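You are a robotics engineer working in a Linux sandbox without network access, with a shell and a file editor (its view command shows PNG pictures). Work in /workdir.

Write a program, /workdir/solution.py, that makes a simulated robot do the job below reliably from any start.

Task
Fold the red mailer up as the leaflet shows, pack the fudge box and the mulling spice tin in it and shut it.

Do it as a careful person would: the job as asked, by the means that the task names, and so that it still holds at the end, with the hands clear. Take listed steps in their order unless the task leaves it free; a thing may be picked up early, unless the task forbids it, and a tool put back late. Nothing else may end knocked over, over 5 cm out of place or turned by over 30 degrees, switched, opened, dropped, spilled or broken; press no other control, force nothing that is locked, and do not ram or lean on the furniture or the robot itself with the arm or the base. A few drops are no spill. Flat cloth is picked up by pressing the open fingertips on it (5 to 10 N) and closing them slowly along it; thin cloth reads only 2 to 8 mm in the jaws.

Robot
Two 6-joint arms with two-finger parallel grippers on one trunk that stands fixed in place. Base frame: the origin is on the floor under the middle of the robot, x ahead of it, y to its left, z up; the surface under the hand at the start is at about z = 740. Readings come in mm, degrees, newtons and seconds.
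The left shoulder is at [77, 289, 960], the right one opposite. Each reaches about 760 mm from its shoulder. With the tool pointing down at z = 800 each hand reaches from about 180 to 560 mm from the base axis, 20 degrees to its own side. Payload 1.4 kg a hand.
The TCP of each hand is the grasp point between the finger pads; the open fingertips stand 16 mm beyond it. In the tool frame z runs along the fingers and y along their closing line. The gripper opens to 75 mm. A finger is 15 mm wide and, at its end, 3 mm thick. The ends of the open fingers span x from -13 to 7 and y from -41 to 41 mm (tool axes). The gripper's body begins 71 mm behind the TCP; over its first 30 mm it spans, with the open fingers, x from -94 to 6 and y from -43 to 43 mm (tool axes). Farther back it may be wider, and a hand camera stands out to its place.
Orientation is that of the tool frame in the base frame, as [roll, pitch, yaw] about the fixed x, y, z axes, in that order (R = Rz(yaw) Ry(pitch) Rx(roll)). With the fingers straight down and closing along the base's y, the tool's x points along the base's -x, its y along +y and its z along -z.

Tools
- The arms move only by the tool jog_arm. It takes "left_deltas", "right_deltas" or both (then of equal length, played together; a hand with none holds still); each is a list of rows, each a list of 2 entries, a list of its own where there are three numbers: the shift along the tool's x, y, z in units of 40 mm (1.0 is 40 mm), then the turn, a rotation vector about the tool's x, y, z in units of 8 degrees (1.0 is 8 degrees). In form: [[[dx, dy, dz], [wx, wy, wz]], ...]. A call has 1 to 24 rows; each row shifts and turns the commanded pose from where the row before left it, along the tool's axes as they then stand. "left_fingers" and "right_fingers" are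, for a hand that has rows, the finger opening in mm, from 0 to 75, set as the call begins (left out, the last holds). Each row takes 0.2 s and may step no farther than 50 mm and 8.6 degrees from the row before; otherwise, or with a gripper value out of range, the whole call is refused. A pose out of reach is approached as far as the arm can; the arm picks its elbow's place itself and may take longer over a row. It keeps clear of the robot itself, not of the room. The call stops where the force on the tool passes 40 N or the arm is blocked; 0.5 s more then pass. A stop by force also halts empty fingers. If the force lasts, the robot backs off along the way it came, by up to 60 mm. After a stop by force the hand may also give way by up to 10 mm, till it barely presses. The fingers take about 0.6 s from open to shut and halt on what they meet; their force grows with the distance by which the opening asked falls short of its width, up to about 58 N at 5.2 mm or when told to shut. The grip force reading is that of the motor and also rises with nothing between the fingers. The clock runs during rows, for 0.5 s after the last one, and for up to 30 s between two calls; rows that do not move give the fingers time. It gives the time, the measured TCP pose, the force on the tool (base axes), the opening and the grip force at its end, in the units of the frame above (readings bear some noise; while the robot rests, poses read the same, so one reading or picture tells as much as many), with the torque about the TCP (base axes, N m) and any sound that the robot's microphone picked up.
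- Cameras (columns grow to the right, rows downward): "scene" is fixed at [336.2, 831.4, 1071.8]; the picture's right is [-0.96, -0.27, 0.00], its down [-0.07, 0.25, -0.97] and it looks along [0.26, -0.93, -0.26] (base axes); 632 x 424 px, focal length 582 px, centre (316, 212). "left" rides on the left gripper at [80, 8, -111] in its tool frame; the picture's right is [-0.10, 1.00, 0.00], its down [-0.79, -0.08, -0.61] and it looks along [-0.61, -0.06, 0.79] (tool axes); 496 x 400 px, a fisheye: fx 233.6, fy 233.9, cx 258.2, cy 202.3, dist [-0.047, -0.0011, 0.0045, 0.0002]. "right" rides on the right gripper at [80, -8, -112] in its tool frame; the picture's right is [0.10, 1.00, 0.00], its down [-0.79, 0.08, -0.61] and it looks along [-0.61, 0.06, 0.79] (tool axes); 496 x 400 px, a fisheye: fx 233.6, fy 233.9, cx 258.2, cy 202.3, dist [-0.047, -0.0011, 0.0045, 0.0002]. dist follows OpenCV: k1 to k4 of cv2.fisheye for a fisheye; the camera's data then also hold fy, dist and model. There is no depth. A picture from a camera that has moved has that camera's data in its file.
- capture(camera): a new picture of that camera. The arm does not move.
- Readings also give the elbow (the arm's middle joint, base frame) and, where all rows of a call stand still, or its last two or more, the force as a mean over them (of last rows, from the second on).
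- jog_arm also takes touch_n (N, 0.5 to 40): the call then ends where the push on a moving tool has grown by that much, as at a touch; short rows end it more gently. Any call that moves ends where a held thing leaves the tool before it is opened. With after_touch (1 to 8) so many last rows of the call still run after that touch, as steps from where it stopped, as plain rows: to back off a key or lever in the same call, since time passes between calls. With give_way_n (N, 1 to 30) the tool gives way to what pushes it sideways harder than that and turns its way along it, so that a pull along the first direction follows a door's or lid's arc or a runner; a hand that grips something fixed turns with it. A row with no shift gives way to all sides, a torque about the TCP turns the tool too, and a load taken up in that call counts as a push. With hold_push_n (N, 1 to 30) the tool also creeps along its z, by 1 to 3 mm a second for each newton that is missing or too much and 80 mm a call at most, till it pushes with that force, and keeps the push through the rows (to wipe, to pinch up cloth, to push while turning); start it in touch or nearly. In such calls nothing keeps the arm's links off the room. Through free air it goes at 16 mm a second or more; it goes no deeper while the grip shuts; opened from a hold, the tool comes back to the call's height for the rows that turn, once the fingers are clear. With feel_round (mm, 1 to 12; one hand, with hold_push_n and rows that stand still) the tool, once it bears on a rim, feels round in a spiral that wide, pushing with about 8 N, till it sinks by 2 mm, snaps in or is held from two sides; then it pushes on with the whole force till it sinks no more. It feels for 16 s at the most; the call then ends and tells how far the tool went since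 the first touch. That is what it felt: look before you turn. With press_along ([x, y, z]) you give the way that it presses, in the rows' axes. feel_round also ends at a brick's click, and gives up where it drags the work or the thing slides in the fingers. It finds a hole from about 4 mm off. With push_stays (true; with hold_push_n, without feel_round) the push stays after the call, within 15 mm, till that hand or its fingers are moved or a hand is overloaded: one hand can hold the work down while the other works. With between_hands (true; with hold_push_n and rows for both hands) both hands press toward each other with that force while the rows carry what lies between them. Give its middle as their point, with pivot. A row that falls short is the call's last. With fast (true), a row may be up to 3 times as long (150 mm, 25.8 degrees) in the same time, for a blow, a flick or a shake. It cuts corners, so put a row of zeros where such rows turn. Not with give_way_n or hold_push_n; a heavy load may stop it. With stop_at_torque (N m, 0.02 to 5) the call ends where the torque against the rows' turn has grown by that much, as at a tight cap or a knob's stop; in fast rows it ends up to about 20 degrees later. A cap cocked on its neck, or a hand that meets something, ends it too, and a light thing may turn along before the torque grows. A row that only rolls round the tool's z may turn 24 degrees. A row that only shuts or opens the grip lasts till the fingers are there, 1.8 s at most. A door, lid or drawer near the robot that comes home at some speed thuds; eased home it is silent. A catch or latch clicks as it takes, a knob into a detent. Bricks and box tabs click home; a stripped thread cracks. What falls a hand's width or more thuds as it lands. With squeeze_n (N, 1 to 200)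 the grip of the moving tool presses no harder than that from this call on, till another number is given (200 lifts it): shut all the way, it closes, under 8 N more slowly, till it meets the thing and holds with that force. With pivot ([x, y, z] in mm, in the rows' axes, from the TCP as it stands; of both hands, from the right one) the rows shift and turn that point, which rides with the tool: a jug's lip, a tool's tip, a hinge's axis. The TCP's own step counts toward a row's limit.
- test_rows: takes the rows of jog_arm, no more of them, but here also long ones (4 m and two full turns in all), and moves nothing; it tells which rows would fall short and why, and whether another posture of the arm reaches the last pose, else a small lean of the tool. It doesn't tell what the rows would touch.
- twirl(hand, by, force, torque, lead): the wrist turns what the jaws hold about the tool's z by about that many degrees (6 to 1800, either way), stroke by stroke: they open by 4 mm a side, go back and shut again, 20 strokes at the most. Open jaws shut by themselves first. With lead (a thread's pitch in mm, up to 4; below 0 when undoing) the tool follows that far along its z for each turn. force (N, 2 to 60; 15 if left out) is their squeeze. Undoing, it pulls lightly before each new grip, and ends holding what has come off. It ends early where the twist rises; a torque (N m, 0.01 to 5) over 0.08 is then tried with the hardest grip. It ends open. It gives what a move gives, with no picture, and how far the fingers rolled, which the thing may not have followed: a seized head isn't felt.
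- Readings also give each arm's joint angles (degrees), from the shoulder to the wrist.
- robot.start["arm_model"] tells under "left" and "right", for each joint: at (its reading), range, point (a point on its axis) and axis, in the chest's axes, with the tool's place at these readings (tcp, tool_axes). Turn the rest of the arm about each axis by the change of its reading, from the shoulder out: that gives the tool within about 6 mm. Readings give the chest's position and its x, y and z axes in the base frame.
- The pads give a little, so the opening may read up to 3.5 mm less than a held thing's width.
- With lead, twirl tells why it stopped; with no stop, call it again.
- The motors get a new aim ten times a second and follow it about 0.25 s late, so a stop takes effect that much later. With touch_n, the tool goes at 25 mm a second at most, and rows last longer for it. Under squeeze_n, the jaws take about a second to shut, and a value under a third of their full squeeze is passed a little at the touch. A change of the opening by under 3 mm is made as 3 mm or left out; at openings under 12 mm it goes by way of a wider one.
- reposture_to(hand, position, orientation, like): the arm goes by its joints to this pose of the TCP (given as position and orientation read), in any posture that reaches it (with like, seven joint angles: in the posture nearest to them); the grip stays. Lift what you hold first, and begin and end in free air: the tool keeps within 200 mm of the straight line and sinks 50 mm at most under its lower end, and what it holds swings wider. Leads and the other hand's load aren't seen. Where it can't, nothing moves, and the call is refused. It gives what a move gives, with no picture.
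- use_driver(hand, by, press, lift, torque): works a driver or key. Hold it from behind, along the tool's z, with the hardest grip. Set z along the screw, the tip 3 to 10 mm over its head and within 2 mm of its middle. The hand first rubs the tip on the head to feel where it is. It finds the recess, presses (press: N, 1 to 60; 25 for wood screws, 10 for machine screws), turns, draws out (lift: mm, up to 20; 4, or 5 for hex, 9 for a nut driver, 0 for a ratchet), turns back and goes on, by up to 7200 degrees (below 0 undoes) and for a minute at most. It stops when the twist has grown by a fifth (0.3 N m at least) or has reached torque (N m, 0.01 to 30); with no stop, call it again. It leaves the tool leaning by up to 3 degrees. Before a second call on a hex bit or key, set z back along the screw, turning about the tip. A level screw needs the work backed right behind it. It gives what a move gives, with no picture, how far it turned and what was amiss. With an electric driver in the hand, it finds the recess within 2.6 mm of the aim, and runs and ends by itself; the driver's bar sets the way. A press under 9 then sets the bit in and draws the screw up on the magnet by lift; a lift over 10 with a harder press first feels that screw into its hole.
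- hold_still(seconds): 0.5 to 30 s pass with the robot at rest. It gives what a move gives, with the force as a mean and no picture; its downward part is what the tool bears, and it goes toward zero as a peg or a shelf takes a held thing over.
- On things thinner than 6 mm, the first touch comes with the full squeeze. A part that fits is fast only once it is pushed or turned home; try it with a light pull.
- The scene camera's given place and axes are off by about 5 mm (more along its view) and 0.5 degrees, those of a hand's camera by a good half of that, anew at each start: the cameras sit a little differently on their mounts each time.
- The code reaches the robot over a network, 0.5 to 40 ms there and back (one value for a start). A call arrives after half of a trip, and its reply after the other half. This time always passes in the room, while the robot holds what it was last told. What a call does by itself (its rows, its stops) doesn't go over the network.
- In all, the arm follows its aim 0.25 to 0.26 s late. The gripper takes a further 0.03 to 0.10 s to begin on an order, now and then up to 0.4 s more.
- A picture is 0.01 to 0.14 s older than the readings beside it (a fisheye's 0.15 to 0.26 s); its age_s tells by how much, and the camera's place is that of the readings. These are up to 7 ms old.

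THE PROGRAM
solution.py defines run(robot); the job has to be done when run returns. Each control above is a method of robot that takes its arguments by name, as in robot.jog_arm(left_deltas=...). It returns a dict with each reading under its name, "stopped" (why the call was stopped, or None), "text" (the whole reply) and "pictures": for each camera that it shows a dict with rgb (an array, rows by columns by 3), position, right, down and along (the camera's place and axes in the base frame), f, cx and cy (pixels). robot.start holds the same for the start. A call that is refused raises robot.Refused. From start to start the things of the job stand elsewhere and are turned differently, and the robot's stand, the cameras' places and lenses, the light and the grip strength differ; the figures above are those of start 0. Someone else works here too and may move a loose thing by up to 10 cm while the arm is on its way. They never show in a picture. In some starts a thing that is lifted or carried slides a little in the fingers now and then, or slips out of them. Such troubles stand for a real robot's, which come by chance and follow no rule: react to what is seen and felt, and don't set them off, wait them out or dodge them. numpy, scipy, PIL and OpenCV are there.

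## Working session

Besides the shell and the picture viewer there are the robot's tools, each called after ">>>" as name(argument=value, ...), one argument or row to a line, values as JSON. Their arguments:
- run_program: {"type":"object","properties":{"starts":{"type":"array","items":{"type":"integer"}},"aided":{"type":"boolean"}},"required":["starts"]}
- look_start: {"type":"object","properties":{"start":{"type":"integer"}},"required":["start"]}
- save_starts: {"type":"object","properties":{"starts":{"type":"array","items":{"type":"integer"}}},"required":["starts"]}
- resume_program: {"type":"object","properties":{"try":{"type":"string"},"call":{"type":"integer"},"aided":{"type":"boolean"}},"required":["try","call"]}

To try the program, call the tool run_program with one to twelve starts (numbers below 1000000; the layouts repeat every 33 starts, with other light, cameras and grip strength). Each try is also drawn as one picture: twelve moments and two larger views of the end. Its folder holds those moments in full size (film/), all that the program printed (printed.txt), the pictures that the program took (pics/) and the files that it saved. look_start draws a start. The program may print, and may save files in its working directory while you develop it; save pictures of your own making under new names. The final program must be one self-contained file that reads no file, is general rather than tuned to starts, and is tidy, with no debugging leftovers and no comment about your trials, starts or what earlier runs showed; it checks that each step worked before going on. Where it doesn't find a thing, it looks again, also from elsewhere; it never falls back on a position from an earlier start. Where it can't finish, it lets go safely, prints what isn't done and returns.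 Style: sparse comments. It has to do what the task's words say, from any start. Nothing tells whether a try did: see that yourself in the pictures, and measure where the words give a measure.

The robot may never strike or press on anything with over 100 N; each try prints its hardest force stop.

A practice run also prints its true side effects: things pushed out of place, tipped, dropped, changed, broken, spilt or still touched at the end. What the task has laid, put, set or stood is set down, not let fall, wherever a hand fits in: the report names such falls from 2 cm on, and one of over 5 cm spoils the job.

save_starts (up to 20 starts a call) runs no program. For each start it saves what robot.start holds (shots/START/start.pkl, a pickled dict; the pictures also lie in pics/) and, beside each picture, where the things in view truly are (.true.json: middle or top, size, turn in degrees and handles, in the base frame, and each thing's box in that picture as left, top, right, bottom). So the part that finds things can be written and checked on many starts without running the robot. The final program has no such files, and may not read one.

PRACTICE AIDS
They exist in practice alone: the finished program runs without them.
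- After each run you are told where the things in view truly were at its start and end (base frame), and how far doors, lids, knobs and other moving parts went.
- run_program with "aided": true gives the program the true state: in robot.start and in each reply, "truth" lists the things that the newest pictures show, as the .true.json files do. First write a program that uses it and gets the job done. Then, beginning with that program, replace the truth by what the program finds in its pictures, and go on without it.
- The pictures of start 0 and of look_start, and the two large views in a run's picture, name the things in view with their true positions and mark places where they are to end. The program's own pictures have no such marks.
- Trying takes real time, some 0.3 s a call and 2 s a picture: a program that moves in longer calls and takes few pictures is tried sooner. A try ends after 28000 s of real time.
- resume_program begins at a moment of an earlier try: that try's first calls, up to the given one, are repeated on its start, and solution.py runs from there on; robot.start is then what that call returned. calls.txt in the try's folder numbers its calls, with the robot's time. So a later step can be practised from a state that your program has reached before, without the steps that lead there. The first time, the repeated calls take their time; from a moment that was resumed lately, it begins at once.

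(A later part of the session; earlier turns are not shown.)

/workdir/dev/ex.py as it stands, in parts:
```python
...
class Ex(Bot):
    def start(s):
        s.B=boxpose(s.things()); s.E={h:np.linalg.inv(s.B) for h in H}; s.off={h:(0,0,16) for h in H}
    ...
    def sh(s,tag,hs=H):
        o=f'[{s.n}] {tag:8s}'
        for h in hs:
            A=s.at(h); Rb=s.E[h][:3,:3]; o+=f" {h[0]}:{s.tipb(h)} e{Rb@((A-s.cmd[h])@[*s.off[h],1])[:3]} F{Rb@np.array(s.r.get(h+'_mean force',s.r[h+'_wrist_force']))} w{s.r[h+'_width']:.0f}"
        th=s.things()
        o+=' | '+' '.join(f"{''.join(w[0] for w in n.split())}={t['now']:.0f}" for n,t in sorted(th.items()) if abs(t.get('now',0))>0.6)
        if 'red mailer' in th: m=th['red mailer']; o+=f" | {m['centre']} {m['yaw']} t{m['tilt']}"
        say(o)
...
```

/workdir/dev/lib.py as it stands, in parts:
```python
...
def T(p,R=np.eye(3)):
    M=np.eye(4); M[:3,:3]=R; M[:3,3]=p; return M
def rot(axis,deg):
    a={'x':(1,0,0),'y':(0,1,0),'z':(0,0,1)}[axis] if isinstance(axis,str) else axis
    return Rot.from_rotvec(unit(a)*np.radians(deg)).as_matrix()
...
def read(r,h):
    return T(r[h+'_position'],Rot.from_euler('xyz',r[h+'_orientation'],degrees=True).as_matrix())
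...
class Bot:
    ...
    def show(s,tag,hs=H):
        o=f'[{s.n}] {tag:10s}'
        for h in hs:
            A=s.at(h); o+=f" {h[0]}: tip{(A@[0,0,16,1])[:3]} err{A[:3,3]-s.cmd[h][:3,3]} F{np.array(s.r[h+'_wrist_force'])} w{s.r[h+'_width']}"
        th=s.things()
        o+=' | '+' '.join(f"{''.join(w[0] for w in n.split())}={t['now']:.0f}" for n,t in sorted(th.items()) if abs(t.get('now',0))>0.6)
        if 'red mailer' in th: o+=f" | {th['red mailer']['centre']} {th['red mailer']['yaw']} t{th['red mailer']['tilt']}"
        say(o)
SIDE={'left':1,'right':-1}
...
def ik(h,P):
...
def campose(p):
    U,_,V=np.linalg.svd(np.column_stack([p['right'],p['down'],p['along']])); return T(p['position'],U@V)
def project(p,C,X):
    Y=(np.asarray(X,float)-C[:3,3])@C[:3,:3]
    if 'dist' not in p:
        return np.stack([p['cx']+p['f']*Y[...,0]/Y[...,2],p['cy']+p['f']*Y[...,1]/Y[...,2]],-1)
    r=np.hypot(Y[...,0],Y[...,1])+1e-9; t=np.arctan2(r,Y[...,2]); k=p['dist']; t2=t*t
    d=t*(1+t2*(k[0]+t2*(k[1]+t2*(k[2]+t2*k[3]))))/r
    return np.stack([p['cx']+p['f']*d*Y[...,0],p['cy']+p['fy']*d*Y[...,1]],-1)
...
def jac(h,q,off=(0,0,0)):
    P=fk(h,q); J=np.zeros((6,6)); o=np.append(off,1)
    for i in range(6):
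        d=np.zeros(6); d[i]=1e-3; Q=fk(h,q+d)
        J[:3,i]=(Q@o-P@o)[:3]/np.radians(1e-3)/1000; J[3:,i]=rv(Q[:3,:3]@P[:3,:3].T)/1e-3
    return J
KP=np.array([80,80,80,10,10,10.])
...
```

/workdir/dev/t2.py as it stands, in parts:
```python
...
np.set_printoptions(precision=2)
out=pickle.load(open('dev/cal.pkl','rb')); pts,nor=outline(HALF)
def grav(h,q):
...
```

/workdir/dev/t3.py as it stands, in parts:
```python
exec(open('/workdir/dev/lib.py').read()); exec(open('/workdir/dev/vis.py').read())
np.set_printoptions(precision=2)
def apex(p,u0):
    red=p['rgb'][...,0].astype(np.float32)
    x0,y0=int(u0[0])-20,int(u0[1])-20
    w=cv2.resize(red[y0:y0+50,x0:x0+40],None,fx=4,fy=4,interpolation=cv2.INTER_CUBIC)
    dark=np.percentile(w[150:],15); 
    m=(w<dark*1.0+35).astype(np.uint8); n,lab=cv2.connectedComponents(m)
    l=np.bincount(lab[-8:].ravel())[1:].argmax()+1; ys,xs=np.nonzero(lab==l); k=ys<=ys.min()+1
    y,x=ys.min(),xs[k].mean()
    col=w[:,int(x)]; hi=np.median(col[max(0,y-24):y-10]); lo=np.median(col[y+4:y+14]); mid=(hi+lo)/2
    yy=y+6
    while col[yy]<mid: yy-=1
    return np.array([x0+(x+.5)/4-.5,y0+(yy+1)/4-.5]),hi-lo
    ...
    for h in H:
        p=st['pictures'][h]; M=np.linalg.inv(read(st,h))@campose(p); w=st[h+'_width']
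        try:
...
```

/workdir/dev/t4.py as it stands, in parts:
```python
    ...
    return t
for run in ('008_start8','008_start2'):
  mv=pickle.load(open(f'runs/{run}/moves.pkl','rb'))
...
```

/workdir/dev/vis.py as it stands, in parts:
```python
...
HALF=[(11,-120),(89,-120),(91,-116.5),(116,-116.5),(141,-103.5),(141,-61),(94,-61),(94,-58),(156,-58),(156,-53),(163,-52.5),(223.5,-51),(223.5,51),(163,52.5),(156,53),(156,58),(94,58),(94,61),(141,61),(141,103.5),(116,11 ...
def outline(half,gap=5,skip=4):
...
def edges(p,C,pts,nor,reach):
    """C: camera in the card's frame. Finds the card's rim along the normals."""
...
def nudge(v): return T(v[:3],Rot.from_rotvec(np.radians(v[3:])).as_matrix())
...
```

```bash
cd /workdir; cat > dev/t5.py <<'E'
exec(open('/workdir/dev/lib.py').read()); exec(open('/workdir/dev/vis.py').read())
np.set_printoptions(precision=2)
out=pickle.load(open('dev/cal.pkl','rb')); pts,nor=outline(HALF)
src=open('dev/t3.py').read(); exec(src[src.index('def apex'):src.index('D={')])
def grav(h,q):
    a=np.radians([q[1],q[1]+q[2]-13.76]); J=jac(h,q,(-44,0,-130))[:3]
    t=J.T@[0,0,-9.81*1.3]
    t[1]+=9.81*(1.2*.264*np.sin(a[0])*.5+1.0*(.264*np.sin(a[0])+.126*np.sin(a[1]))); t[2]+=9.81*1.0*.126*np.sin(a[1])
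    return t
def R3(v): return Rot.from_rotvec(np.radians(v)).as_matrix()
def chain(h,q,e):
    # e: extra small rotations
    s=SIDE[h]
    M=T([60,300*s,919.],R3([e[0],e[1],0]))@T([0,0,41],rot('z',-s*q[0]))@T([20,0,0],R3([e[2],0,0])@rot('y',q[1]))@T([0,0,264+e[6]],R3([e[3],0,e[4]])@rot('y',q[2]-13.76))@T([0,0,252.2+e[7]],R3([0,0,e[5]])@rot('y',q[3]+13.76))@T([0,0,74],rot('x',-s*(q[4]-90))@rot('z',-s*q[5]))
    return M@T([44,0,166.6])
for run in ('008_start8','008_start2'):
  st=pickle.load(open(f'shots/{run.split("start")[1]}/start.pkl','rb'))
  for h in H:
    S=[]
    for rn,hh,e,B,C,res in out:
        if rn!=run or hh!=h or res.std()>.7 or len(res)<100: continue
        p=e['pic']; X,u,n,g=edges(p,C,pts,nor,3); P=read(e['r'],h); q=ik(h,P)[0]
        F=np.array(e['r'].get(h+'_mean force',e['r'][h+'_wrist_force'])); dq=q-ik(h,e['cmd'][h])[0]
        S.append((p,X[::3],u[::3],n[::3],q,np.linalg.inv(P)@campose(p),C,grav(h,q),-np.radians(dq)*KP,B,np.linalg.norm(F)))
    M0=S[0][5]; p=st['pictures'][h]; us=[apex(p,project(p,M0,[6,s*39,16]))[0] for s in (-1,1)]
    o=least_squares(lambda v:np.concatenate([(project(p,T(v)@M0,[[5.2,-39.3,16],[5.2,39.3,16]])-us).ravel(),v/8]),np.zeros(3)); M1=T(o.x)@M0
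    print(run,h,'cam shift',o.x,'free',sum(s[10]<3 for s in S),len(S))
    for name,pri in dict(off=dict(),shift=dict(sh=8),tilt=dict(sh=8,e01=2),twist=dict(e2=2,e345=2),gain=dict(gain=.02),sin=dict(sin=2),sinsh=dict(sin=2,sh=8),all=dict(sh=8,e01=2,e2=2,e345=2,L=3),allsin=dict(sh=8,e01=2,e2=2,e345=2,L=3,sin=2)).items():
        g=lambda k:pri.get(k,1e-3)
        sig=np.array([3]*6+[1]*3+[.4]*3+[g('sh')]*3+[.5]+[.3]*3+[1.5]*3+[g('e01')]*2+[g('e2')]+[g('e345')]*3+[g('L')]*2+[g('gain')]*6+[g('sin')]*12+[.3]*6)
        def cam(v,s):
            p,X,u,n,q,M,C,g,t,B,F=s
            qq=q+v[:6]+v[16:22]*(g-t*(F>3))+v[30:36]*(q-[30,45,90,40,90,0])+v[36:42]*np.sin(np.radians(q))+v[42:48]*np.cos(np.radians(q))+v[48:54]*np.tanh((g-t*(F>3))/.1)
            return np.linalg.inv(B@T([0,0,0],rot('z',v[15])))@T(v[12:15])@chain(h,qq,v[22:30])@M1@nudge(v[6:12])
        def f(v):
            return np.concatenate([((project(s[0],cam(v*sig,s),s[1])-s[2])*s[3]).sum(1) for s in S]+[v])
        o=least_squares(f,np.zeros(len(sig)),loss='soft_l1',f_scale=1,max_nfev=8); v=o.x*sig
        E=np.array([((cam(v,s)@np.linalg.inv(M1)@[0,0,16,1])-(s[6]@np.linalg.inv(M1)@[0,0,16,1]))[:3] for s in S])
        print(f'  {name:7s}',o.fun[:-len(sig)].std().round(2),'tiperr',E.std(0),'off',v[:6],'cam',v[6:12],'sh',v[12:16],'\n          flex',v[16:22],'e',v[22:30],'bl',v[48:54], v[36:48] if 'sin' in pri else '')
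    if run=='008_start2': break
E
timeout 560 python3 dev/t5.py
```

```text
008_start8 left cam shift [0.33 3.41 2.17] free 22 32
  off     1.85 tiperr [2.64 2.23 1.71] off [-0.9   1.58 -2.34  3.04  1.11  4.16] cam [ 0.81  0.56  0.42 -0.26  0.25 -0.25] sh [ 0.   -0.   -0.    0.83] 
          flex [ 0.28 -0.04  0.2   0.36 -0.9  -0.19] e [ 0. -0. -0.  0. -0.  0.  0.  0.] bl [ 0.14  0.02 -0.02  0.19 -0.02 -0.  ] 
  shift   1.14 tiperr [1.56 1.22 0.68] off [-0.21 -1.55  1.82  2.12  0.85  4.42] cam [ 0.13  0.05 -0.14 -0.28  0.25  0.04] sh [17.32 -3.02  0.89  0.26] 
          flex [0.32 0.08 0.08 0.32 0.28 0.25] e [ 0. -0. -0.  0.  0. -0. -0. -0.] bl [ 0.18 -0.02  0.02  0.12  0.08  0.09] 
  tilt    1.09 tiperr [1.6  1.19 0.65] off [-0.06  0.46  1.42  2.14  0.52  4.57] cam [ 0.23  0.1  -0.13 -0.28  0.21 -0.04] sh [16.13 -1.46 -0.32  0.28] 
          flex [0.33 0.07 0.04 0.32 0.45 0.2 ] e [-0.35 -1.67 -0.    0.   -0.   -0.   -0.    0.  ] bl [0.17 0.   0.01 0.16 0.14 0.09] 
  twist   1.85 tiperr [3.13 2.21 1.84] off [-0.98  1.78 -2.61  3.05  2.35  4.25] cam [ 0.7   0.66  0.6  -0.15  0.28 -0.18] sh [ 0.   -0.   -0.    0.59] 
          flex [ 0.23 -0.06  0.26  0.21 -0.39 -0.11] e [ 0.   -0.   -2.1   0.46 -0.27  0.51  0.    0.  ] bl [ 0.12  0.02 -0.03  0.19  0.    0.  ] 
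  gain    1.45 tiperr [1.7  1.54 0.93] off [-0.74  0.45 -2.42  3.26  1.03  4.17] cam [ 0.53  0.38  0.03 -0.23  0.25 -0.13] sh [ 0.  -0.   0.   0.7] 
          flex [0.26 0.11 0.1  0.45 0.05 0.07] e [ 0. -0. -0.  0.  0. -0.  0.  0.] bl [ 0.16  0.   -0.02  0.11  0.02  0.04] 
  sin     1.14 tiperr [1.54 1.4  0.9 ] off [-0.87  0.83 -2.94  2.07  0.47  3.83] cam [ 0.56  0.33 -0.02 -0.19  0.17 -0.2 ] sh [ 0.   -0.    0.    0.88] 
          flex [0.25 0.07 0.05 0.46 0.36 0.2 ] e [ 0. -0. -0.  0. -0. -0.  0.  0.] bl [ 0.16  0.01 -0.03  0.04  0.09  0.09] [-1.62 -0.7   0.71  0.81  0.37 -0.29  0.76  0.71 -0.56  1.15 -0.13  0.18]
  sinsh   0.96 tiperr [1.31 0.86 0.67] off [-0.44 -0.17 -0.27  1.63  0.49  3.78] cam [ 0.17  0.1  -0.01 -0.15  0.13 -0.05] sh [10.8  -0.03  0.79  0.2 ] 
          flex [0.19 0.04 0.03 0.43 0.42 0.11] e [ 0. -0. -0.  0. -0. -0.  0.  0.] bl [ 0.14 -0.   -0.    0.03  0.06  0.04] [-0.74 -0.53  0.73  0.34  0.27 -0.2   0.44  0.34 -0.01  0.8   0.01  0.39]
  all     0.96 tiperr [1.49 1.28 0.79] off [-0.27  0.39  1.74  1.79  0.9   4.34] cam [ 0.27 -0.04 -0.04 -0.24  0.22 -0.04] sh [15.67 -1.18  1.52  0.27] 
          flex [0.3  0.07 0.02 0.25 0.81 0.31] e [-0.3  -1.52 -0.44  0.1  -0.09 -0.11  0.05  0.41] bl [0.11 0.   0.02 0.16 0.08 0.09] 
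  allsin  1.22 tiperr [1.64 0.77 0.92] off [-0.84  0.8  -0.28  1.53  0.48  3.58] cam [ 0.19  0.08  0.05 -0.09  0.1  -0.08] sh [ 8.52 -0.76  1.7   0.12] 
          flex [0.17 0.03 0.06 0.4  0.44 0.07] e [-0.13 -0.72 -0.24  0.18 -0.3  -0.02  0.61  0.56] bl [ 0.09  0.01 -0.    0.02  0.05  0.02] [-0.3  -0.28  0.41  0.33  0.31 -0.07 -0.05  0.26 -0.07  0.76 -0.37  0.36]
008_start8 right cam shift [-1.24  2.98  1.51] free 32 32
  off     1.16 tiperr [1.8  1.1  0.91] off [-0.95  0.96 -1.29  1.92 -1.09 -1.21] cam [-0.6  -0.08  0.65 -0.26 -0.09  0.15] sh [ 0.    0.   -0.   -0.47] 
          flex [-0.    0.    0.05  0.5   1.38 -0.  ] e [-0. -0. -0. -0.  0.  0.  0.  0.] bl [ 0.    0.01 -0.01  0.11  0.03  0.  ] 
  shift   0.83 tiperr [1.15 0.66 0.88] off [-0.62 -1.17  0.41  2.08 -1.36 -0.88] cam [ 0.62 -0.52 -0.67 -0.17 -0.12 -0.37] sh [ 9.78  2.32 -3.13 -0.12] 
          flex [-0.    0.09  0.    0.3   1.58 -0.  ] e [-0. -0. -0.  0.  0.  0. -0. -0.] bl [-0.   -0.01  0.    0.16  0.03  0.  ] 
  tilt    0.77 tiperr [1.11 0.76 0.85] off [-0.58  0.03 -0.2   2.1  -1.44 -0.92] cam [ 0.15 -0.14 -0.53 -0.14 -0.07 -0.13] sh [ 7.2   1.22 -3.88 -0.1 ] 
          flex [-0.    0.06  0.01  0.3   1.62  0.  ] e [ 0.03 -0.75 -0.   -0.    0.    0.   -0.    0.  ] bl [-0.    0.   -0.    0.16  0.04  0.  ] 
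  twist   1.11 tiperr [1.68 1.05 0.91] off [-1.16  1.03 -1.26  1.89 -1.48 -1.23] cam [-0.51 -0.11  0.41 -0.28 -0.06  0.14] sh [ 0.   0.  -0.  -0.5] 
          flex [ 0.   -0.    0.03  0.53  1.52  0.  ] e [-0.   -0.   -0.83  0.06  0.18  0.31  0.    0.  ] bl [ 0.    0.01 -0.01  0.13 -0.04  0.  ] 
  gain    0.82 tiperr [1.17 0.6  0.87] off [-0.88 -0.2  -1.57  2.28 -1.21 -0.98] cam [ 0.02 -1.05  0.63 -0.19 -0.11 -0.11] sh [ 0.   0.  -0.  -0.6] 
          flex [ 0.    0.16 -0.06  1.01  2.42 -0.  ] e [-0. -0. -0.  0.  0.  0. -0.  0.] bl [ 0.   -0.   -0.01  0.09  0.    0.  ] 
  sin     1.11 tiperr [1.59 0.68 1.14] off [-0.65  0.62 -0.84  1.29 -0.74 -1.04] cam [-0.08  0.04  0.01 -0.02 -0.    0.01] sh [ 0.    0.    0.   -0.11] 
          flex [ 0.    0.02 -0.02  0.34  0.06 -0.  ] e [-0. -0.  0. -0.  0.  0.  0.  0.] bl [-0.    0.01 -0.01  0.02  0.02  0.  ] [-0.88 -0.08 -0.17  0.19 -0.36 -0.29  0.25  0.36  0.16  0.49  0.26 -0.32]
  sinsh   0.92 tiperr [1.16 0.66 0.94] off [-0.51  0.35 -0.3   1.21 -0.82 -1.02] cam [-0.06  0.03 -0.   -0.03 -0.    0.  ] sh [ 4.38  0.01  0.52 -0.08] 
          flex [-0.    0.02  0.    0.32  0.07 -0.  ] e [-0. -0.  0. -0.  0.  0.  0.  0.] bl [ 0.    0.   -0.    0.02  0.02  0.  ] [-0.76 -0.02 -0.08  0.23 -0.4  -0.22  0.25  0.19  0.11  0.41  0.29 -0.31]
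  all     0.75 tiperr [0.96 0.96 0.87] off [-0.56 -0.18  0.38  1.54 -1.87 -0.9 ] cam [ 0.17 -0.05 -0.32 -0.08 -0.02 -0.1 ] sh [ 8.24  0.87  0.05 -0.14] 
          flex [-0.    0.08  0.01  0.35  1.    0.  ] e [ 0.15 -0.68 -0.78  0.08 -0.01  0.22 -2.16  1.23] bl [-0.   -0.    0.    0.14  0.15  0.  ] 
  allsin  0.85 tiperr [1.18 0.67 0.88] off [-0.67  0.44 -0.22  1.13 -0.87 -1.05] cam [-0.04  0.03  0.01 -0.02  0.01  0.  ] sh [ 3.49  0.49  0.57 -0.05] 
          flex [0.   0.02 0.   0.26 0.03 0.  ] e [-0.28 -0.37  0.21 -0.16  0.11  0.1   0.05  0.33] bl [ 0.    0.   -0.    0.02  0.01  0.  ] [-0.71 -0.03 -0.06  0.22 -0.41 -0.15  0.17  0.24  0.1   0.39  0.11 -0.33]
008_start2 left cam shift [-0.58  1.36 -2.11] free 22 32
  off     1.2 tiperr [1.76 1.03 0.98] off [-0.48 -0.01 -1.07  1.73  0.73  0.66] cam [ 1.42  0.57  1.51  0.21  0.04 -0.59] sh [ 0.   -0.   -0.    0.73] 
          flex [ 0.26  0.06  0.08  0.38 -0.39  1.2 ] e [ 0. -0. -0.  0. -0. -0. -0.  0.] bl [ 0.03 -0.   -0.01  0.25  0.15  0.09] 
  shift   0.83 tiperr [1.15 0.66 0.8 ] off [ 0.12 -1.24  1.18  1.47  0.49  1.18] cam [-0.04  0.06 -0.69  0.09  0.06  0.04] sh [12.54 -0.7  -0.78  0.18] 
          flex [0.11 0.08 0.02 0.26 0.64 0.32] e [ 0. -0. -0.  0.  0. -0. -0. -0.] bl [ 0.1  -0.05  0.01  0.14  0.07  0.15] 
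  tilt    0.74 tiperr [1.03 0.71 0.5 ] off [0.13 0.3  0.42 1.55 0.23 1.14] cam [ 0.4   0.13 -0.37  0.12 -0.01 -0.21] sh [ 9.4   0.13 -1.47  0.16] 
          flex [0.14 0.06 0.01 0.29 0.48 0.39] e [ 0.07 -1.19 -0.    0.    0.   -0.   -0.    0.  ] bl [ 0.1  -0.    0.    0.17  0.15  0.13] 
  twist   1.14 tiperr [1.9  0.79 0.99] off [-0.34 -0.17 -0.91  1.64  1.44  0.37] cam [ 1.52  0.78  1.84  0.35  0.01 -0.64] sh [ 0.   -0.   -0.    0.58] 
          flex [0.17 0.06 0.07 0.3  0.15 1.12] e [ 0.   -0.   -1.06  0.25  0.16 -0.07  0.    0.  ] bl [ 0.08 -0.02 -0.01  0.23  0.05  0.09] 
  gain    0.93 tiperr [1.23 0.71 0.88] off [-0.6   0.17 -1.04  1.63  0.53  0.87] cam [ 0.74  0.73 -0.46  0.18  0.05 -0.3 ] sh [ 0.   -0.   -0.    0.87] 
          flex [ 0.1   0.08 -0.01  0.45  0.75  2.1 ] e [ 0. -0. -0.  0.  0. -0.  0.  0.] bl [ 0.09 -0.04 -0.01  0.24 -0.03 -0.  ] 
  sin     0.89 tiperr [1.18 0.74 0.85] off [-2.28 -0.21 -1.1   0.93  0.72  0.99] cam [ 0.62  0.4  -0.12  0.18  0.03 -0.27] sh [ 0.  -0.  -0.   0.9] 
          flex [ 0.13  0.07 -0.    0.52  0.79  0.92] e [ 0. -0. -0.  0. -0. -0. -0.  0.] bl [ 0.09 -0.03 -0.01  0.18 -0.03  0.17] [-0.35 -0.25 -0.11  0.73 -0.18 -0.3   2.17  0.88 -0.13  0.61  0.29 -0.09]
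  sinsh   0.78 tiperr [1.08 0.63 0.79] off [-2.39 -1.4   0.91  1.72  0.94  1.09] cam [ 0.15  0.16 -0.44  0.12  0.05 -0.05] sh [12.15 -0.06 -1.19  0.12] 
          flex [0.13 0.06 0.01 0.38 0.78 0.6 ] e [ 0. -0.  0.  0.  0. -0. -0.  0.] bl [ 0.08 -0.02  0.01  0.26  0.    0.14] [ 1.    0.11  0.31 -0.03 -0.44 -0.08  2.47  0.13 -0.05 -0.53  0.21  0.01]
  all     0.69 tiperr [0.96 0.64 0.55] off [0.28 0.28 0.89 1.09 0.46 0.91] cam [ 0.64  0.49 -0.36  0.19 -0.03 -0.32] sh [9.71 0.37 0.67 0.13] 
          flex [0.12 0.05 0.01 0.28 0.62 0.16] e [ 0.04 -1.16 -0.06  0.03  0.13 -0.26 -0.49  0.87] bl [ 0.09 -0.01  0.01  0.17  0.08  0.18] 
  allsin  0.66 tiperr [0.92 0.58 0.54] off [-2.5   0.79  0.7   1.34  0.23  0.91] cam [ 0.63  0.39 -0.19  0.15 -0.01 -0.3 ] sh [9.37 0.36 1.04 0.08] 
          flex [0.13 0.06 0.   0.32 0.66 0.45] e [ 0.12 -1.15 -0.23  0.06  0.13 -0.16 -0.49  1.24] bl [ 0.09 -0.02  0.01  0.22  0.04  0.12] [ 1.25 -0.24  0.17  0.06  0.24 -0.02  2.57 -0.52 -0.1  -0.35  0.3   0.07]
```

```bash
mkdir -p /workdir/src && cd /workdir && cat > src/a_core.py <<'E'
import cv2
import numpy as np
from scipy.ndimage import map_coordinates
from scipy.optimize import least_squares
from scipy.spatial.transform import Rotation

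HANDS = ('left', 'right')
SIDE = {'left': 1, 'right': -1}
OTHER = {'left': 'right', 'right': 'left'}
TABLE = 740.0
inv = np.linalg.inv
norm = np.linalg.norm


class Trouble(Exception):
    pass


# ---------------------------------------------------------------- geometry

def unit(v):
    v = np.asarray(v, float)
    return v / norm(v)


def pose(p=(0, 0, 0), R=None):
    M = np.eye(4)
    M[:3, 3] = p
    if R is not None:
        M[:3, :3] = R
    return M


def rot(axis, deg):
    c, s = np.cos(np.radians(deg)), np.sin(np.radians(deg))
    if axis == 'x':
        return np.array([[1, 0, 0], [0, c, -s], [0, s, c]])
    if axis == 'y':
        return np.array([[c, 0, s], [0, 1, 0], [-s, 0, c]])
    return np.array([[c, -s, 0], [s, c, 0], [0, 0, 1]])


def turn(v):
    return cv2.Rodrigues(np.radians(np.asarray(v, float)))[0]


def turn_of(R):
    return np.degrees(Rotation.from_matrix(R).as_rotvec())


def nudge(v):
    return pose(v[:3], turn(v[3:6]))


def gap(A, B):
    return np.r_[A[:3, :3].T @ (B[:3, 3] - A[:3, 3]), turn_of(A[:3, :3].T @ B[:3, :3])]


def blend(A, B, t):
    return A @ nudge(gap(A, B) * t)


def apply(M, X):
    return np.asarray(X, float) @ M[:3, :3].T + M[:3, 3]


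def planar(x, y, yaw):
    return pose([x, y, TABLE], rot('z', yaw))


def yaw_of(M):
    return np.degrees(np.arctan2(M[1, 0], M[0, 0]))


def wrap(a, period=360):
    return (a + period / 2) % period - period / 2


DOWN = np.diag([-1., 1., -1.])
TIP = (0, 0, 16)


def lean(azimuth, tilt, roll=0):
    """Fingers tilted from straight down toward the azimuth."""
    return rot('z', azimuth) @ rot('y', -tilt) @ DOWN @ rot('z', roll)


def put(p, R, point=TIP):
    """Tool pose that has the tool's point at p."""
    return pose(np.asarray(p, float) - R @ np.asarray(point, float), R)


# ---------------------------------------------------------------- kinematics

LOW = np.array([-148, -88, 2, -88, 2, -118.])
HIGH = np.array([173, 118, 175, 88, 178, 118.])
STIFFNESS = np.array([80, 80, 80, 10, 10, 10.])
UPPER, FORE, WRIST, HAND = 264.0, 252.2, 74.0, np.array([44, 0, 166.6])


def links(h, q):
    """Points and axes of the six joints, and the TCP pose."""
    s = SIDE[h]
    R = rot('z', -s * q[0])
    a, b, c = np.radians([q[1], q[1] + q[2] - 13.76, q[1] + q[2] + q[3]])
    steps = np.array([[0, 0, 0], [20, 0, 0], [UPPER * np.sin(a), 0, UPPER * np.cos(a)],
                      [FORE * np.sin(b), 0, FORE * np.cos(b)], [WRIST * np.sin(c), 0, WRIST * np.cos(c)], [0, 0, 0]])
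    points = np.array([60, 300 * s, 960.]) + np.cumsum(steps, 0) @ R.T
    P = R @ rot('y', np.degrees(c))
    H = P @ rot('x', -s * (q[4] - 90)) @ rot('z', -s * q[5])
    axes = np.array([[0, 0, -s], R[:, 1], R[:, 1], R[:, 1], -s * P[:, 0], -s * H[:, 2]])
    return points, axes, pose(points[5] + H @ HAND, H)


def forward(h, q):
    return links(h, q)[2]


def inverse(h, P):
    """Joint angles for a TCP pose, and how far they are from their limits."""
    s = SIDE[h]
    R = P[:3, :3]
    w = P[:3, 3] - R @ HAND - [60, 300 * s, 960.]
    yaw = np.degrees(np.arctan2(w[1], w[0]))
    z = R[:, 2] @ rot('z', yaw)
    pitch = np.degrees(np.arctan2(z[0], z[2])) % 360
    side = np.degrees(np.arcsin(np.clip(-z[1], -1, 1)))
    roll = yaw_of((rot('z', yaw) @ rot('y', pitch) @ rot('x', side)).T @ R)
    out = np.hypot(w[0], w[1]) - 20 - WRIST * np.sin(np.radians(pitch))
    up = w[2] - WRIST * np.cos(np.radians(pitch))
    far = np.hypot(out, up)
    bend = np.arccos(np.clip((far ** 2 - UPPER ** 2 - FORE ** 2) / (2 * UPPER * FORE), -1, 1))
    q1 = np.degrees(np.arctan2(out, up) - np.arctan2(FORE * np.sin(bend), UPPER + FORE * np.cos(bend)))
    q2 = np.degrees(bend) + 13.76
    q = np.array([-s * yaw, q1, q2, pitch - q1 - q2, 90 - s * side, -s * roll])
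    return q, min((q - LOW).min(), (HIGH - q).min(), (UPPER + FORE - far) / 2)


def torques(h, q, force, point=TIP):
    points, axes, P = links(h, q)
    return (np.cross(apply(P, point) - points, force) * axes).sum(1) / 1000


def weight_torques(h, q):
    points, axes, P = links(h, q)
    masses = ((1.2, points[1:3].mean(0), 2), (1.0, points[2:4].mean(0), 3), (1.3, apply(P, [-44, 0, -130]), 6))
    tau = np.zeros(6)
    for m, c, n in masses:
        d = c - points[:n]
        tau[:n] += 0.00981 * m * (d[:, 0] * axes[:n, 1] - d[:, 1] * axes[:n, 0])
    return tau


# ---------------------------------------------------------------- cameras

def camera_pose(pic):
    U, _, V = np.linalg.svd(np.column_stack([pic['right'], pic['down'], pic['along']]))
    return pose(pic['position'], U @ V)


def distort(t, k):
    return 1 + t * t * (k[0] + t * t * (k[1] + t * t * (k[2] + t * t * k[3])))


def project(pic, C, X):
    Y = (np.asarray(X, float) - C[:3, 3]) @ C[:3, :3]
    if 'dist' in pic:
        r = np.hypot(Y[..., 0], Y[..., 1]) + 1e-9
        t = np.minimum(np.arctan2(r, Y[..., 2]), 1.6)
        k = t * distort(t, pic['dist']) / r
    else:
        k = 1 / np.maximum(Y[..., 2], 1e-3)
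    return np.stack([pic['cx'] + pic['f'] * k * Y[..., 0], pic['cy'] + pic.get('fy', pic['f']) * k * Y[..., 1]], -1)


def rays(pic, C, uv):
    uv = np.asarray(uv, float)
    x, y = (uv[..., 0] - pic['cx']) / pic['f'], (uv[..., 1] - pic['cy']) / pic.get('fy', pic['f'])
    d = np.hypot(x, y) + 1e-9
    t = np.arctan(d)
    if 'dist' in pic:
        for _ in range(8):
            t = d / distort(t, pic['dist'])
    return np.stack([np.sin(t) * x / d, np.sin(t) * y / d, np.cos(t)], -1) @ C[:3, :3].T


def on_plane(pic, C, uv, z):
    v = rays(pic, C, uv)
    return C[:3, 3] + v * ((z - C[2, 3]) / v[..., 2])[..., None]


def sample(img, uv):
    return map_coordinates(img, [uv[..., 1], uv[..., 0]], order=1, mode='constant', cval=0)


def fingertip_pixel(pic, guess):
    x0, y0 = int(guess[0]) - 20, int(guess[1]) - 20
    w = cv2.resize(pic['rgb'][y0:y0 + 50, x0:x0 + 40, 0].astype(np.float32), None, fx=4, fy=4,
                   interpolation=cv2.INTER_CUBIC)
    labels = cv2.connectedComponents((w < np.percentile(w[150:], 15) + 35).astype(np.uint8))[1]
    ys, xs = np.nonzero(labels == np.bincount(labels[-8:].ravel(), minlength=2)[1:].argmax() + 1)
    if not len(ys) or ys.min() < 25 or ys.min() > 150:
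        return None
    y, x = ys.min(), xs[ys <= ys.min() + 1].mean()
    column = w[:, int(x)]
    light, dark = np.median(column[y - 24:y - 10]), np.median(column[y + 4:y + 14])
    y += 6
    while y > 0 and column[y] < (light + dark) / 2:
        y -= 1
    return np.array([x0 + (x + .5) / 4 - .5, y0 + (y + 1) / 4 - .5]) if light - dark > 45 else None


# ---------------------------------------------------------------- arms

# Joint offsets, camera on its mount, shoulder mount, give of the joints under load, backlash.
CAL_MEAN = np.r_[np.zeros(12), 8, 0, 0, 0, -.7, 0, .15, .06, .02, .3, .5, .3, .08, 0, 0, .15, .08, .1]
CAL_SPREAD = np.r_[1, 1.2, 1.2, 2.5, 2.5, 2.5, .4, .4, .8, .35, .35, .35, 7, 4, 3, .4, .8, .4,
                   .02, .03, .03, .15, .2, .02, .01, .01, .01, .08, .08, .01]


class Arm:
    """Relates the motors' readings to where the hand truly is."""

    def __init__(self, h, start):
        self.h = h
        self.cal = CAL_MEAN.copy()
        self.read(start)
        self.aim = self.reading.copy()
        self.goal = self.pose()
        self.mount = inv(self.reading) @ camera_pose(start['pictures'][h])
        self.given_mount = self.mount.copy()
        self.tips = []
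        self.drag = np.array([[.27, .85, .55, .5, .5, .45]] * 2)
        self.load = np.zeros(6)
        self.fingers = 75

    def read(self, reply):
        h = self.h
        self.reading = pose(reply[h + '_position'],
                            Rotation.from_euler('xyz', reply[h + '_orientation'], degrees=True).as_matrix())
        self.q = inverse(h, self.reading)[0]
        self.width, self.grip = reply[h + '_width'], reply[h + '_grip_force']
        self.force = np.array(reply.get(h + '_mean force', reply[h + '_wrist_force']), float)

    def pose(self, q=None, cal=None, load=0):
        q = self.q if q is None else q
        c = self.cal if cal is None else cal
        tau = weight_torques(self.h, q) - load
        P = forward(self.h, q + c[:6] + c[18:24] * tau + c[24:30] * np.tanh(tau / .1))
        shoulder = np.array([60, 300 * SIDE[self.h], 920.])
        return pose(shoulder + c[12:15], turn(c[15:18])) @ pose(-shoulder) @ P

    def now(self):
        return self.pose(load=self.load)

    def camera(self, q=None, cal=None, load=None):
        c = self.cal if cal is None else cal
        return self.pose(q, c, self.load if load is None else load) @ self.mount @ nudge(c[6:12])

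    def solve(self, P, load=0):
        Q = P
        for _ in range(3):
            q, margin = inverse(self.h, Q)
            Q = forward(self.h, q) @ inv(self.pose(q, load=load)) @ P
        return inverse(self.h, Q)

    def sight_tips(self, pic):
        """The open fingertips in the picture fix the camera's place on its mount."""
        X = np.array([[5.2, s * (self.width / 2 + 1.8), 16] for s in (-1, 1)])
        seen = [fingertip_pixel(pic, u) for u in project(pic, self.given_mount, X)]
        if self.width < 70 or any(u is None for u in seen):
            return
        fit = least_squares(lambda v: np.r_[(project(pic, pose(v) @ self.given_mount, X) - seen).ravel(), v / 8],
                            np.zeros(3))
        if fit.cost < 2:
            self.tips.append(fit.x)
            self.mount = pose(np.median(self.tips, 0)) @ self.given_mount


class Hands:
    """Moves both arms along true poses, making up for the joints' friction and softness."""

    def __init__(self, robot):
        self.robot = robot
        self.arm = {h: Arm(h, robot.start) for h in HANDS}
        self.reply = robot.start
        self.sounds = []

    def take(self, reply):
        self.reply = reply
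        for arm in self.arm.values():
            arm.read(reply)
        return reply

    def picture(self, name):
        pic = dict(self.robot.capture(camera=name)['pictures'][name])
        pic['name'] = name
        if name in HANDS:
            arm = self.arm[name]
            pic.update(q=arm.q.copy(), load=arm.load.copy(), width=arm.width)
        return pic

    def move(self, left=None, right=None, force=None, fingers=None, step=30, spin=7, wait=1, **options):
        """left, right: a pose or a list of them. force: {hand: (force, tool point)} that the hand is to exert."""
        ways = {h: list(w) if isinstance(w, list) else [w] for h, w in zip(HANDS, (left, right)) if w is not None}
        for h in list(fingers or {}) + list(force or {}):
            ways.setdefault(h, [self.arm[h].goal])
        count = max(map(len, ways.values()))
        ways = {h: [self.arm[h].goal] + w + w[-1:] * (count - len(w)) for h, w in ways.items()}
        poses = {h: [] for h in ways}
        for i in range(count):
            gaps = [gap(w[i], w[i + 1]) for w in ways.values()]
            n = max(1, int(np.ceil(max(max(norm(g[:3]) / step, norm(g[3:]) / spin) for g in gaps) - 1e-6)))
            for h, w in ways.items():
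                poses[h] += [blend(w[i], w[i + 1], (j + 1) / n) for j in range(n)]
        aims, heading = {}, {}
        for h in poses:
            aims[h], heading[h] = self.aims_for(h, poses[h], (force or {}).get(h))
        for h, opening in (fingers or {}).items():
            options[h + '_fingers'] = self.arm[h].fingers = float(np.clip(opening, 0, 75))
        if not self.send(aims, wait, options):
            return False
        for h in poses:
            arm = self.arm[h]
            arm.goal = poses[h][-1]
            if not arm.load.any():
                lag = (inverse(h, arm.aim)[0] - arm.q) * heading[h]
                for j in np.nonzero(heading[h])[0]:
                    k = int(heading[h][j] > 0)
                    arm.drag[k, j] += .6 * (np.clip(lag[j], .1, 1.6) - arm.drag[k, j])
        return True

    def aims_for(self, h, poses, push):
        arm = self.arm[h]
        q_at, aims, heading = arm.q.copy(), [], np.zeros(6)
        for P in poses:
            q, margin = arm.solve(P)
            load = np.zeros(6)
            if push is not None:
                load = torques(h, q, np.asarray(push[0], float), push[1])
                q, margin = arm.solve(P, load)
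            if margin < -3:
                raise Trouble('a pose is out of the %s arm\'s reach' % h)
            moving = np.abs(q - q_at) > .08
            heading = np.sign(q - q_at) * moving
            q_at = np.where(moving, q, q_at)
            q = q + heading * np.where(heading > 0, arm.drag[1], arm.drag[0]) + np.degrees(load / STIFFNESS)
            q = np.clip(q, LOW + .5, HIGH - .5)
            q[2] = max(q[2], 17)
            aims.append(forward(h, q))
        arm.load = load
        return aims, heading

    def send(self, aims, wait, options):
        rows = {h: [] for h in aims}
        last = {h: self.arm[h].aim for h in aims}
        for i in range(len(next(iter(aims.values())))):
            gaps = [gap(last[h], aims[h][i]) for h in aims]
            n = int(np.ceil(max(max(norm(g[:3]) / 48, norm(g[3:]) / 8.4, 1e-6) for g in gaps)))
            for h in aims:
                rows[h] += [blend(last[h], aims[h][i], (j + 1) / n) for j in range(n)]
                last[h] = aims[h][i]
        rows = {h: r + r[-1:] * wait for h, r in rows.items()}
        for first in range(0, len(next(iter(rows.values()))), 24):
            for h in rows:
                arm, deltas = self.arm[h], []
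                for P in rows[h][first:first + 24]:
                    g = gap(arm.aim, P)
                    deltas.append([(g[:3] / 40).tolist(), (g[3:] / 8).tolist()])
                    arm.aim = P
                options[h + '_deltas'] = deltas
            reply = self.take(self.robot.jog_arm(**options))
            if reply['stopped']:
                for h in rows:
                    arm = self.arm[h]
                    arm.aim, arm.load = arm.reading.copy(), np.zeros(6)
                    arm.goal = arm.now()
                return False
        return True

    def settle(self, *hands, within=1.0, point=TIP):
        """Repeats the last goal till the fingertips are there."""
        for _ in range(4):
            off = [h for h in hands if norm(apply(self.arm[h].now(), point) - apply(self.arm[h].goal, point)) > within]
            if not off or not self.move(**{h: self.arm[h].goal for h in off}, wait=0):
                break
E
cat > dev/dv.py <<'E'


# ================================================================ DEV
import os, pickle, glob, time, traceback
np.set_printoptions(precision=1, suppress=True, linewidth=220)
_lf = None
def say(*a):
    global _lf
    if _lf is None: _lf = open('log.txt', 'w')
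    print(*a, file=_lf, flush=True)
class Spy:
    def __init__(s, robot):
        s.r = robot; s.start = robot.start; s.Refused = robot.Refused; s.n = 0; s.truth = {}; s.pics = []; s.note(robot.start); s.tag=None
    def note(s, r):
        for t in r.get('truth', []) or []: s.truth[t['name'].replace('red mailer ', '')] = dict(t, n=s.n)
    def __getattr__(s, k):
        def f(**kw):
            r = getattr(s.r, k)(**kw); s.n += 1; s.note(r)
            extra = [l[:200] for l in r['text'].split('\n') if l and not l.startswith(('time', 'left_', 'right_', 'chest', 'stops so far')) and 'joints allow' not in l]
            if extra and k != 'capture': say('   !', s.n, extra)
            return r
        return f
SHORT = {'front wall':'F','back wall':'B','left front ear':'lfe','right front ear':'rfe','left back ear':'lbe','right back ear':'rbe','left outer wall':'lo','right outer wall':'ro','left wall top':'lt','right wall top':'rt','left inner wall':'li','right inner wall':'ri','lid':'L','left lid wing':'lw','right lid wing':'rw','tuck flap':'T'}
def angles_text(spy):
    return ' '.join(f"{SHORT.get(n,n)}={t['now']:.0f}{'' if t['n']==spy.n else '?'}" for n, t in sorted(spy.truth.items()) if abs(t.get('now', 0)) > .6)
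def true_box(spy):
    m = spy.truth['red mailer']; return planar(*m['centre'][:2], m['yaw'])
def show(H, tag, B, hs=HANDS, point=TIP):
    spy = H.robot; o = f'[{spy.n}] {tag:8s}'; I = inv(B)
    for h in hs:
        a = H.arm[h]; o += f" {h[0]}:{apply(I @ a.now(), point)} e{apply(I @ a.now(), point) - apply(I @ a.goal, point)} r{I[:3,:3] @ turn_of(a.now()[:3,:3] @ a.goal[:3,:3].T)} F{I[:3, :3] @ a.force} w{a.width:.1f} g{a.grip:.0f}"
    m = spy.truth.get('red mailer')
    say(o, '|', angles_text(spy), '|', *((m['centre'], m['yaw'], m['tilt']) if m else ()))
def snap(H, cam, tag):
    p = H.picture(cam); cv2.imwrite(f'{tag}_{cam}.png', p['rgb'][:, :, ::-1]); return p
def checkpoint(H, name, **extra):
    spy = H.robot; H.robot = None; r = H.reply; H.reply = {k: v for k, v in r.items() if k != 'pictures'}
    pickle.dump(dict(H=H.__dict__ | dict(arm={h: a.__dict__ for h, a in H.arm.items()}), n=spy.n, truth=spy.truth, extra=extra), open(f'cp_{name}.pkl', 'wb')); H.robot = spy
    say('CHECKPOINT', name, os.path.basename(os.getcwd()), spy.n)
def restore(robot, run, name):
    d = pickle.load(open(f'/workdir/runs/{run}/cp_{name}.pkl', 'rb')); spy = Spy(robot); spy.n = d['n']; spy.truth = d['truth'] | spy.truth
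    H = Hands.__new__(Hands); H.__dict__.update(d['H']); H.robot = spy
    for h in HANDS:
        a = Arm.__new__(Arm); a.__dict__.update(H.arm[h]); H.arm[h] = a
    return H, d['extra']
E
cat > dev/flat.py <<'E'


HALF=[(11,-120),(89,-120),(91,-116.5),(116,-116.5),(141,-103.5),(141,-61),(94,-61),(94,-58),(156,-58),(156,-53),(163,-52.5),(223.5,-51),(223.5,51),(163,52.5),(156,53),(156,58),(94,58),(94,61),(141,61),(141,103.5),(116,116.5),(91,116.5),(83,122),(100,127),(120,146),(134,170),(134,203),(83,221),(82,229),(77,229),(77,266),(72,279),(59,284)]
def outline(half,gap=5,skip=4):
    P=np.array(half+[(-x,y) for x,y in half[::-1]],float); pts=[]; nor=[]
    for a,b in zip(P[:-1],P[1:]):
        L=np.linalg.norm(b-a); d=(b-a)/L
        if L<2*skip+1 or (abs(abs(a[1])-57.5)<2 and abs(abs(b[1])-57.5)<2 and max(abs(a[0]),abs(b[0]))<140): continue
        for t in np.linspace(skip,L-skip,max(1,int((L-2*skip)/gap)+1)):
            q=a+d*t
            if abs(abs(q[1])-57.5)<2 and abs(q[0])<145: continue
            pts.append([*q,0]); nor.append([d[1],-d[0],0])
    return np.array(pts),np.array(nor)
def shades(p):
    if 'red' not in p:
        f=p['rgb'].astype(np.float32); p['red']=(f[...,0]-f[...,1])/(f[...,0]+f[...,1]+12); p['lum']=f[...,1]
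    return p['red'],p['lum']
def edges(p,C,pts,nor,reach):
    red,lum=shades(p); X=pts.copy()
    X[:,2]+=np.where(((C[:3,3]-pts)*nor).sum(1)>0,0,2.5)
    u=project(p,C,X); t=project(p,C,X+np.cross([0,0,1],nor))-u; t/=np.linalg.norm(t,axis=1,keepdims=True)+1e-9
    n=np.stack([t[:,1],-t[:,0]],1); n*=np.sign(((project(p,C,X+nor)-u)*n).sum(1))[:,None]
    s=np.arange(-reach-3,reach+3.01,.5); S=u[:,None]+n[:,None]*s[None,:,None]
    Rd=sample(red,S); G=sample(lum,S); k=6
    ok=(Rd[:,:-2*k]>.3)&(Rd[:,2*k:]<.18)&(G[:,2*k:]>1.8*G[:,:-2*k]+10)
    mid=(G[:,:-2*k]+G[:,2*k:])/2; a=G[:,k:-k]; b=G[:,k+1:1-k]
    ok&=(a<=mid)&(b>mid)
    off=s[k:-k][None]+.5*(mid-a)/np.maximum(b-a,1e-3)
    j=np.where(ok,np.abs(off),1e9).argmin(1); i=np.arange(len(j)); good=ok[i,j]
    return X[good],(u+n*off[i,j][:,None])[good],n[good],good
def fitcam(p,C,reaches=(24,16,10,6,3,3)):
    pts,nor=outline(HALF)
    for reach in reaches:
        X,u,n,g=edges(p,C,pts,nor,reach)
        f=lambda v:np.concatenate([((project(p,C@nudge(v),X)-u)*n).sum(1),v[:3]/20,v[3:]/5])
        o=least_squares(f,np.zeros(6),loss='soft_l1' if reach>6 else 'cauchy',f_scale=max(.5,reach/8)); C=C@nudge(o.x)
    cov=inv(o.jac.T@o.jac)*2+np.diag([.5]*3+[.12]*3)**2
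    return C,o.fun[:-6],np.linalg.cholesky(inv(cov)).T
def calibrate(arm,S,B):
    def f(v):
        c=CAL_MEAN+v*CAL_SPREAD
        return np.concatenate([W@gap(B@C,arm.camera(q,c,0)) for q,C,W in S]+[v])
    o=least_squares(f,(arm.cal-CAL_MEAN)/CAL_SPREAD,max_nfev=5); arm.cal=CAL_MEAN+o.x*CAL_SPREAD
    return o.fun[:-30].std()
HOME={h:pose([260,380*SIDE[h],950],DOWN) for h in HANDS}
def dev_calibrate(H,B):
    H.move(**HOME)
    for h in HANDS:
        s=SIDE[h]; arm=H.arm[h]; S=[]
        arm.sight_tips(H.picture(h))
        for p,az,tilt,roll in (((0,0,130),45,10,0),((-60,60,90),30,25,50),((-80,-40,60),90,40,0),((-40,-40,60),90,10,-90),((20,20,60),20,20,-40),((0,60,80),70,35,60),((0,-30,60),100,15,40)):
            P=B@put([p[0]*s,p[1],p[2]],lean(90-s*az,tilt,s*roll))
            if arm.solve(P)[1]<3: say('skip',h,p); continue
            H.move(**{h:P},wait=2); pic=H.picture(h); arm.sight_tips(pic)
            C0=inv(B)@arm.camera(); C,res,W=fitcam(pic,C0)
            if res.std()<.8 and len(res)>60: S.append((arm.q.copy(),C,W))
            e=apply(C@inv(arm.mount),TIP)-apply(C0@inv(arm.mount),TIP)
            say(h,len(res),res.std().round(2),'pred err',e,'fit',calibrate(arm,S,B).round(2),'track',apply(arm.now(),TIP)-apply(arm.goal,TIP)); arm.goal=arm.now()
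        say(arm.cal,np.array(arm.tips).T,arm.drag)
        H.move(**{h:HOME[h]})
E
cat > dev/e4.py <<'E'
def run(robot):
    H=Hands(Spy(robot)); B=true_box(H.robot)
    dev_calibrate(H,B); checkpoint(H,'cal',B=B)
E
cat > dev/mk.sh <<'E'
#!/bin/bash
cd /workdir; cat src/a_core.py dev/dv.py "$@" > solution.py
E
cat > dev/log.sh <<'E'
#!/bin/bash
cd /workdir; d=$(ls -d runs/${1:-}* | tail -1); echo $d; cat $d/log.txt; tail -15 $d/printed.txt
E
chmod +x dev/log.sh; dev/mk.sh dev/flat.py dev/e4.py; python3 - <<'E'
exec(open('/workdir/solution.py').read())
old={}; exec(open('/workdir/dev/lib.py').read(),old)
for h in HANDS:
    q=np.array([20,30,80,40,70,30.]); P=forward(h,q); print(np.abs(P-old['fk'](h,q)).max(), inverse(h,P), torques(h,q,[1,2,3.])*100, old['jac'](h,q,(0,0,16))[:3].T@[1,2,3.]*100, weight_torques(h,q))
E
```

```text
1.1368683772161603e-13 (array([20., 30., 80., 40., 70., 30.]), np.float64(41.90997616105844)) [-110.7 -141.2 -107.5  -31.6   15.9   -0.9] [-110.7 -141.2 -107.5  -31.6   15.9   -0.9] [0.  8.9 5.1 0.7 0.1 0. ]
1.1368683772161603e-13 (array([20., 30., 80., 40., 70., 30.]), np.float64(41.90997616105844)) [  61.6 -144.5 -142.   -62.4  -40.1   14.2] [  61.6 -144.5 -142.   -62.4  -40.1   14.2] [0.  8.9 5.1 0.7 0.1 0. ]
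```

>>> run_program(
  starts=[13],
  aided=true,
)

```text
start 13: the program ran to its end; ended at 53 s after 31 calls; force stops 0; side effects: none; picture: runs/013_start13/film.png
truly, at the start (base frame, mm): red mailer middle [406.0, 78.0, 741.0], turned -74.0 degrees; fudge box middle [277.0, 409.0, 749.0], turned -10.0 degrees; red mailer inside top [410.0, 79.0, 743.0], turned -74.0 degrees; mulling spice tin middle [468.0, -221.0, 749.0], turned 7.0 degrees; red mailer left inner wall middle [351.0, 264.0, 741.0], turned to 0.0 degrees (shut 90.0, open 0.0); red mailer right front ear middle [356.0, -57.0, 741.0], turned to -0.0 degrees (shut 90.0, open 0.0); red mailer left wall top middle [361.0, 232.0, 741.0], turned to 0.0 degrees (shut 90.0, open 0.0); red mailer left outer wall middle [371.0, 198.0, 741.0], turned to -0.0 degrees (shut 90.0, open 0.0); red mailer right outer wall middle [442.0, -42.0, 741.0], turned to -0.0 degrees (shut 90.0, open 0.0); red mailer front wall middle [322.0, 53.0, 741.0], turned to 0.0 degrees (shut 90.0, open 0.0); red mailer right wall top middle [452.0, -75.0, 741.0], turned to 0.0 degrees (shut 90.0, open 0.0); red mailer left back ear middle [457.0, 213.0, 741.0], turned to 0.0 degrees (shut 90.0, open 0.0); red mailer left front ear middle [291.0, 164.0, 741.0], turned to -0.0 degrees (shut 90.0, open 0.0); red mailer right inner wall middle [461.0, -108.0, 741.0], turned to 0.0 degrees (shut 90.0, open 0.0); red mailer left lid wing middle [544.0, 229.0, 741.0], turned to 0.0 degrees (shut 90.0, open 0.0); red mailer right back ear middle [522.0, -7.0, 741.0], turned to 0.0 degrees (shut 90.0, open 0.0)
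truly, at the end (base frame, mm): red mailer middle [406.0, 78.0, 741.0], turned -74.0 degrees; fudge box middle [277.0, 409.0, 749.0], turned -10.0 degrees; red mailer inside top [410.0, 79.0, 743.0], turned -74.0 degrees; mulling spice tin middle [468.0, -221.0, 749.0], turned 7.0 degrees; red mailer left inner wall middle [351.0, 264.0, 741.0], turned to 0.0 degrees (shut 90.0, open 0.0); red mailer left wall top middle [361.0, 232.0, 741.0], turned to 0.0 degrees (shut 90.0, open 0.0); red mailer left outer wall middle [371.0, 198.0, 741.0], turned to -0.0 degrees (shut 90.0, open 0.0); red mailer left front ear middle [291.0, 164.0, 741.0], turned to -0.0 degrees (shut 90.0, open 0.0); red mailer left back ear middle [457.0, 213.0, 741.0], turned to 0.0 degrees (shut 90.0, open 0.0); red mailer left lid wing middle [544.0, 229.0, 741.0], turned to 0.0 degrees (shut 90.0, open 0.0); red mailer right inner wall middle [461.0, -108.0, 741.0], turned to 0.0 degrees (shut 90.0, open 0.0); red mailer right front ear middle [356.0, -57.0, 741.0], turned to -0.0 degrees (shut 90.0, open 0.0); red mailer front wall middle [322.0, 53.0, 741.0], turned to 0.0 degrees (shut 90.0, open 0.0); red mailer right wall top middle [452.0, -75.0, 741.0], turned to 0.0 degrees (shut 90.0, open 0.0); red mailer back wall middle [491.0, 103.0, 741.0], turned to -0.0 degrees (shut 90.0, open 0.0); red mailer right outer wall middle [442.0, -42.0, 741.0], turned to -0.0 degrees (shut 90.0, open 0.0)
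truly, parts that move: red mailer left inner wall turns from 90 (shut) to 0 (open) degrees: 0 at the start, 0 to 0 on the way, 0 at the end; red mailer right front ear turns from 90 (shut) to 0 (open) degrees: -0 at the start, -0 to -0 on the way, -0 at the end; red mailer left wall top turns from 90 (shut) to 0 (open) degrees: 0 at the start, 0 to 0 on the way, 0 at the end; red mailer left outer wall turns from 90 (shut) to 0 (open) degrees: -0 at the start, -0 to -0 on the way, -0 at the end; red mailer right outer wall turns from 90 (shut) to 0 (open) degrees: -0 at the start, -0 to -0 on the way, -0 at the end; red mailer front wall turns from 90 (shut) to 0 (open) degrees: 0 at the start, 0 to 0 on the way, 0 at the end; red mailer right wall top turns from 90 (shut) to 0 (open) degrees: 0 at the start, 0 to 0 on the way, 0 at the end; red mailer left back ear turns from 90 (shut) to 0 (open) degrees: 0 at the start, 0 to 0 on the way, 0 at the end
```

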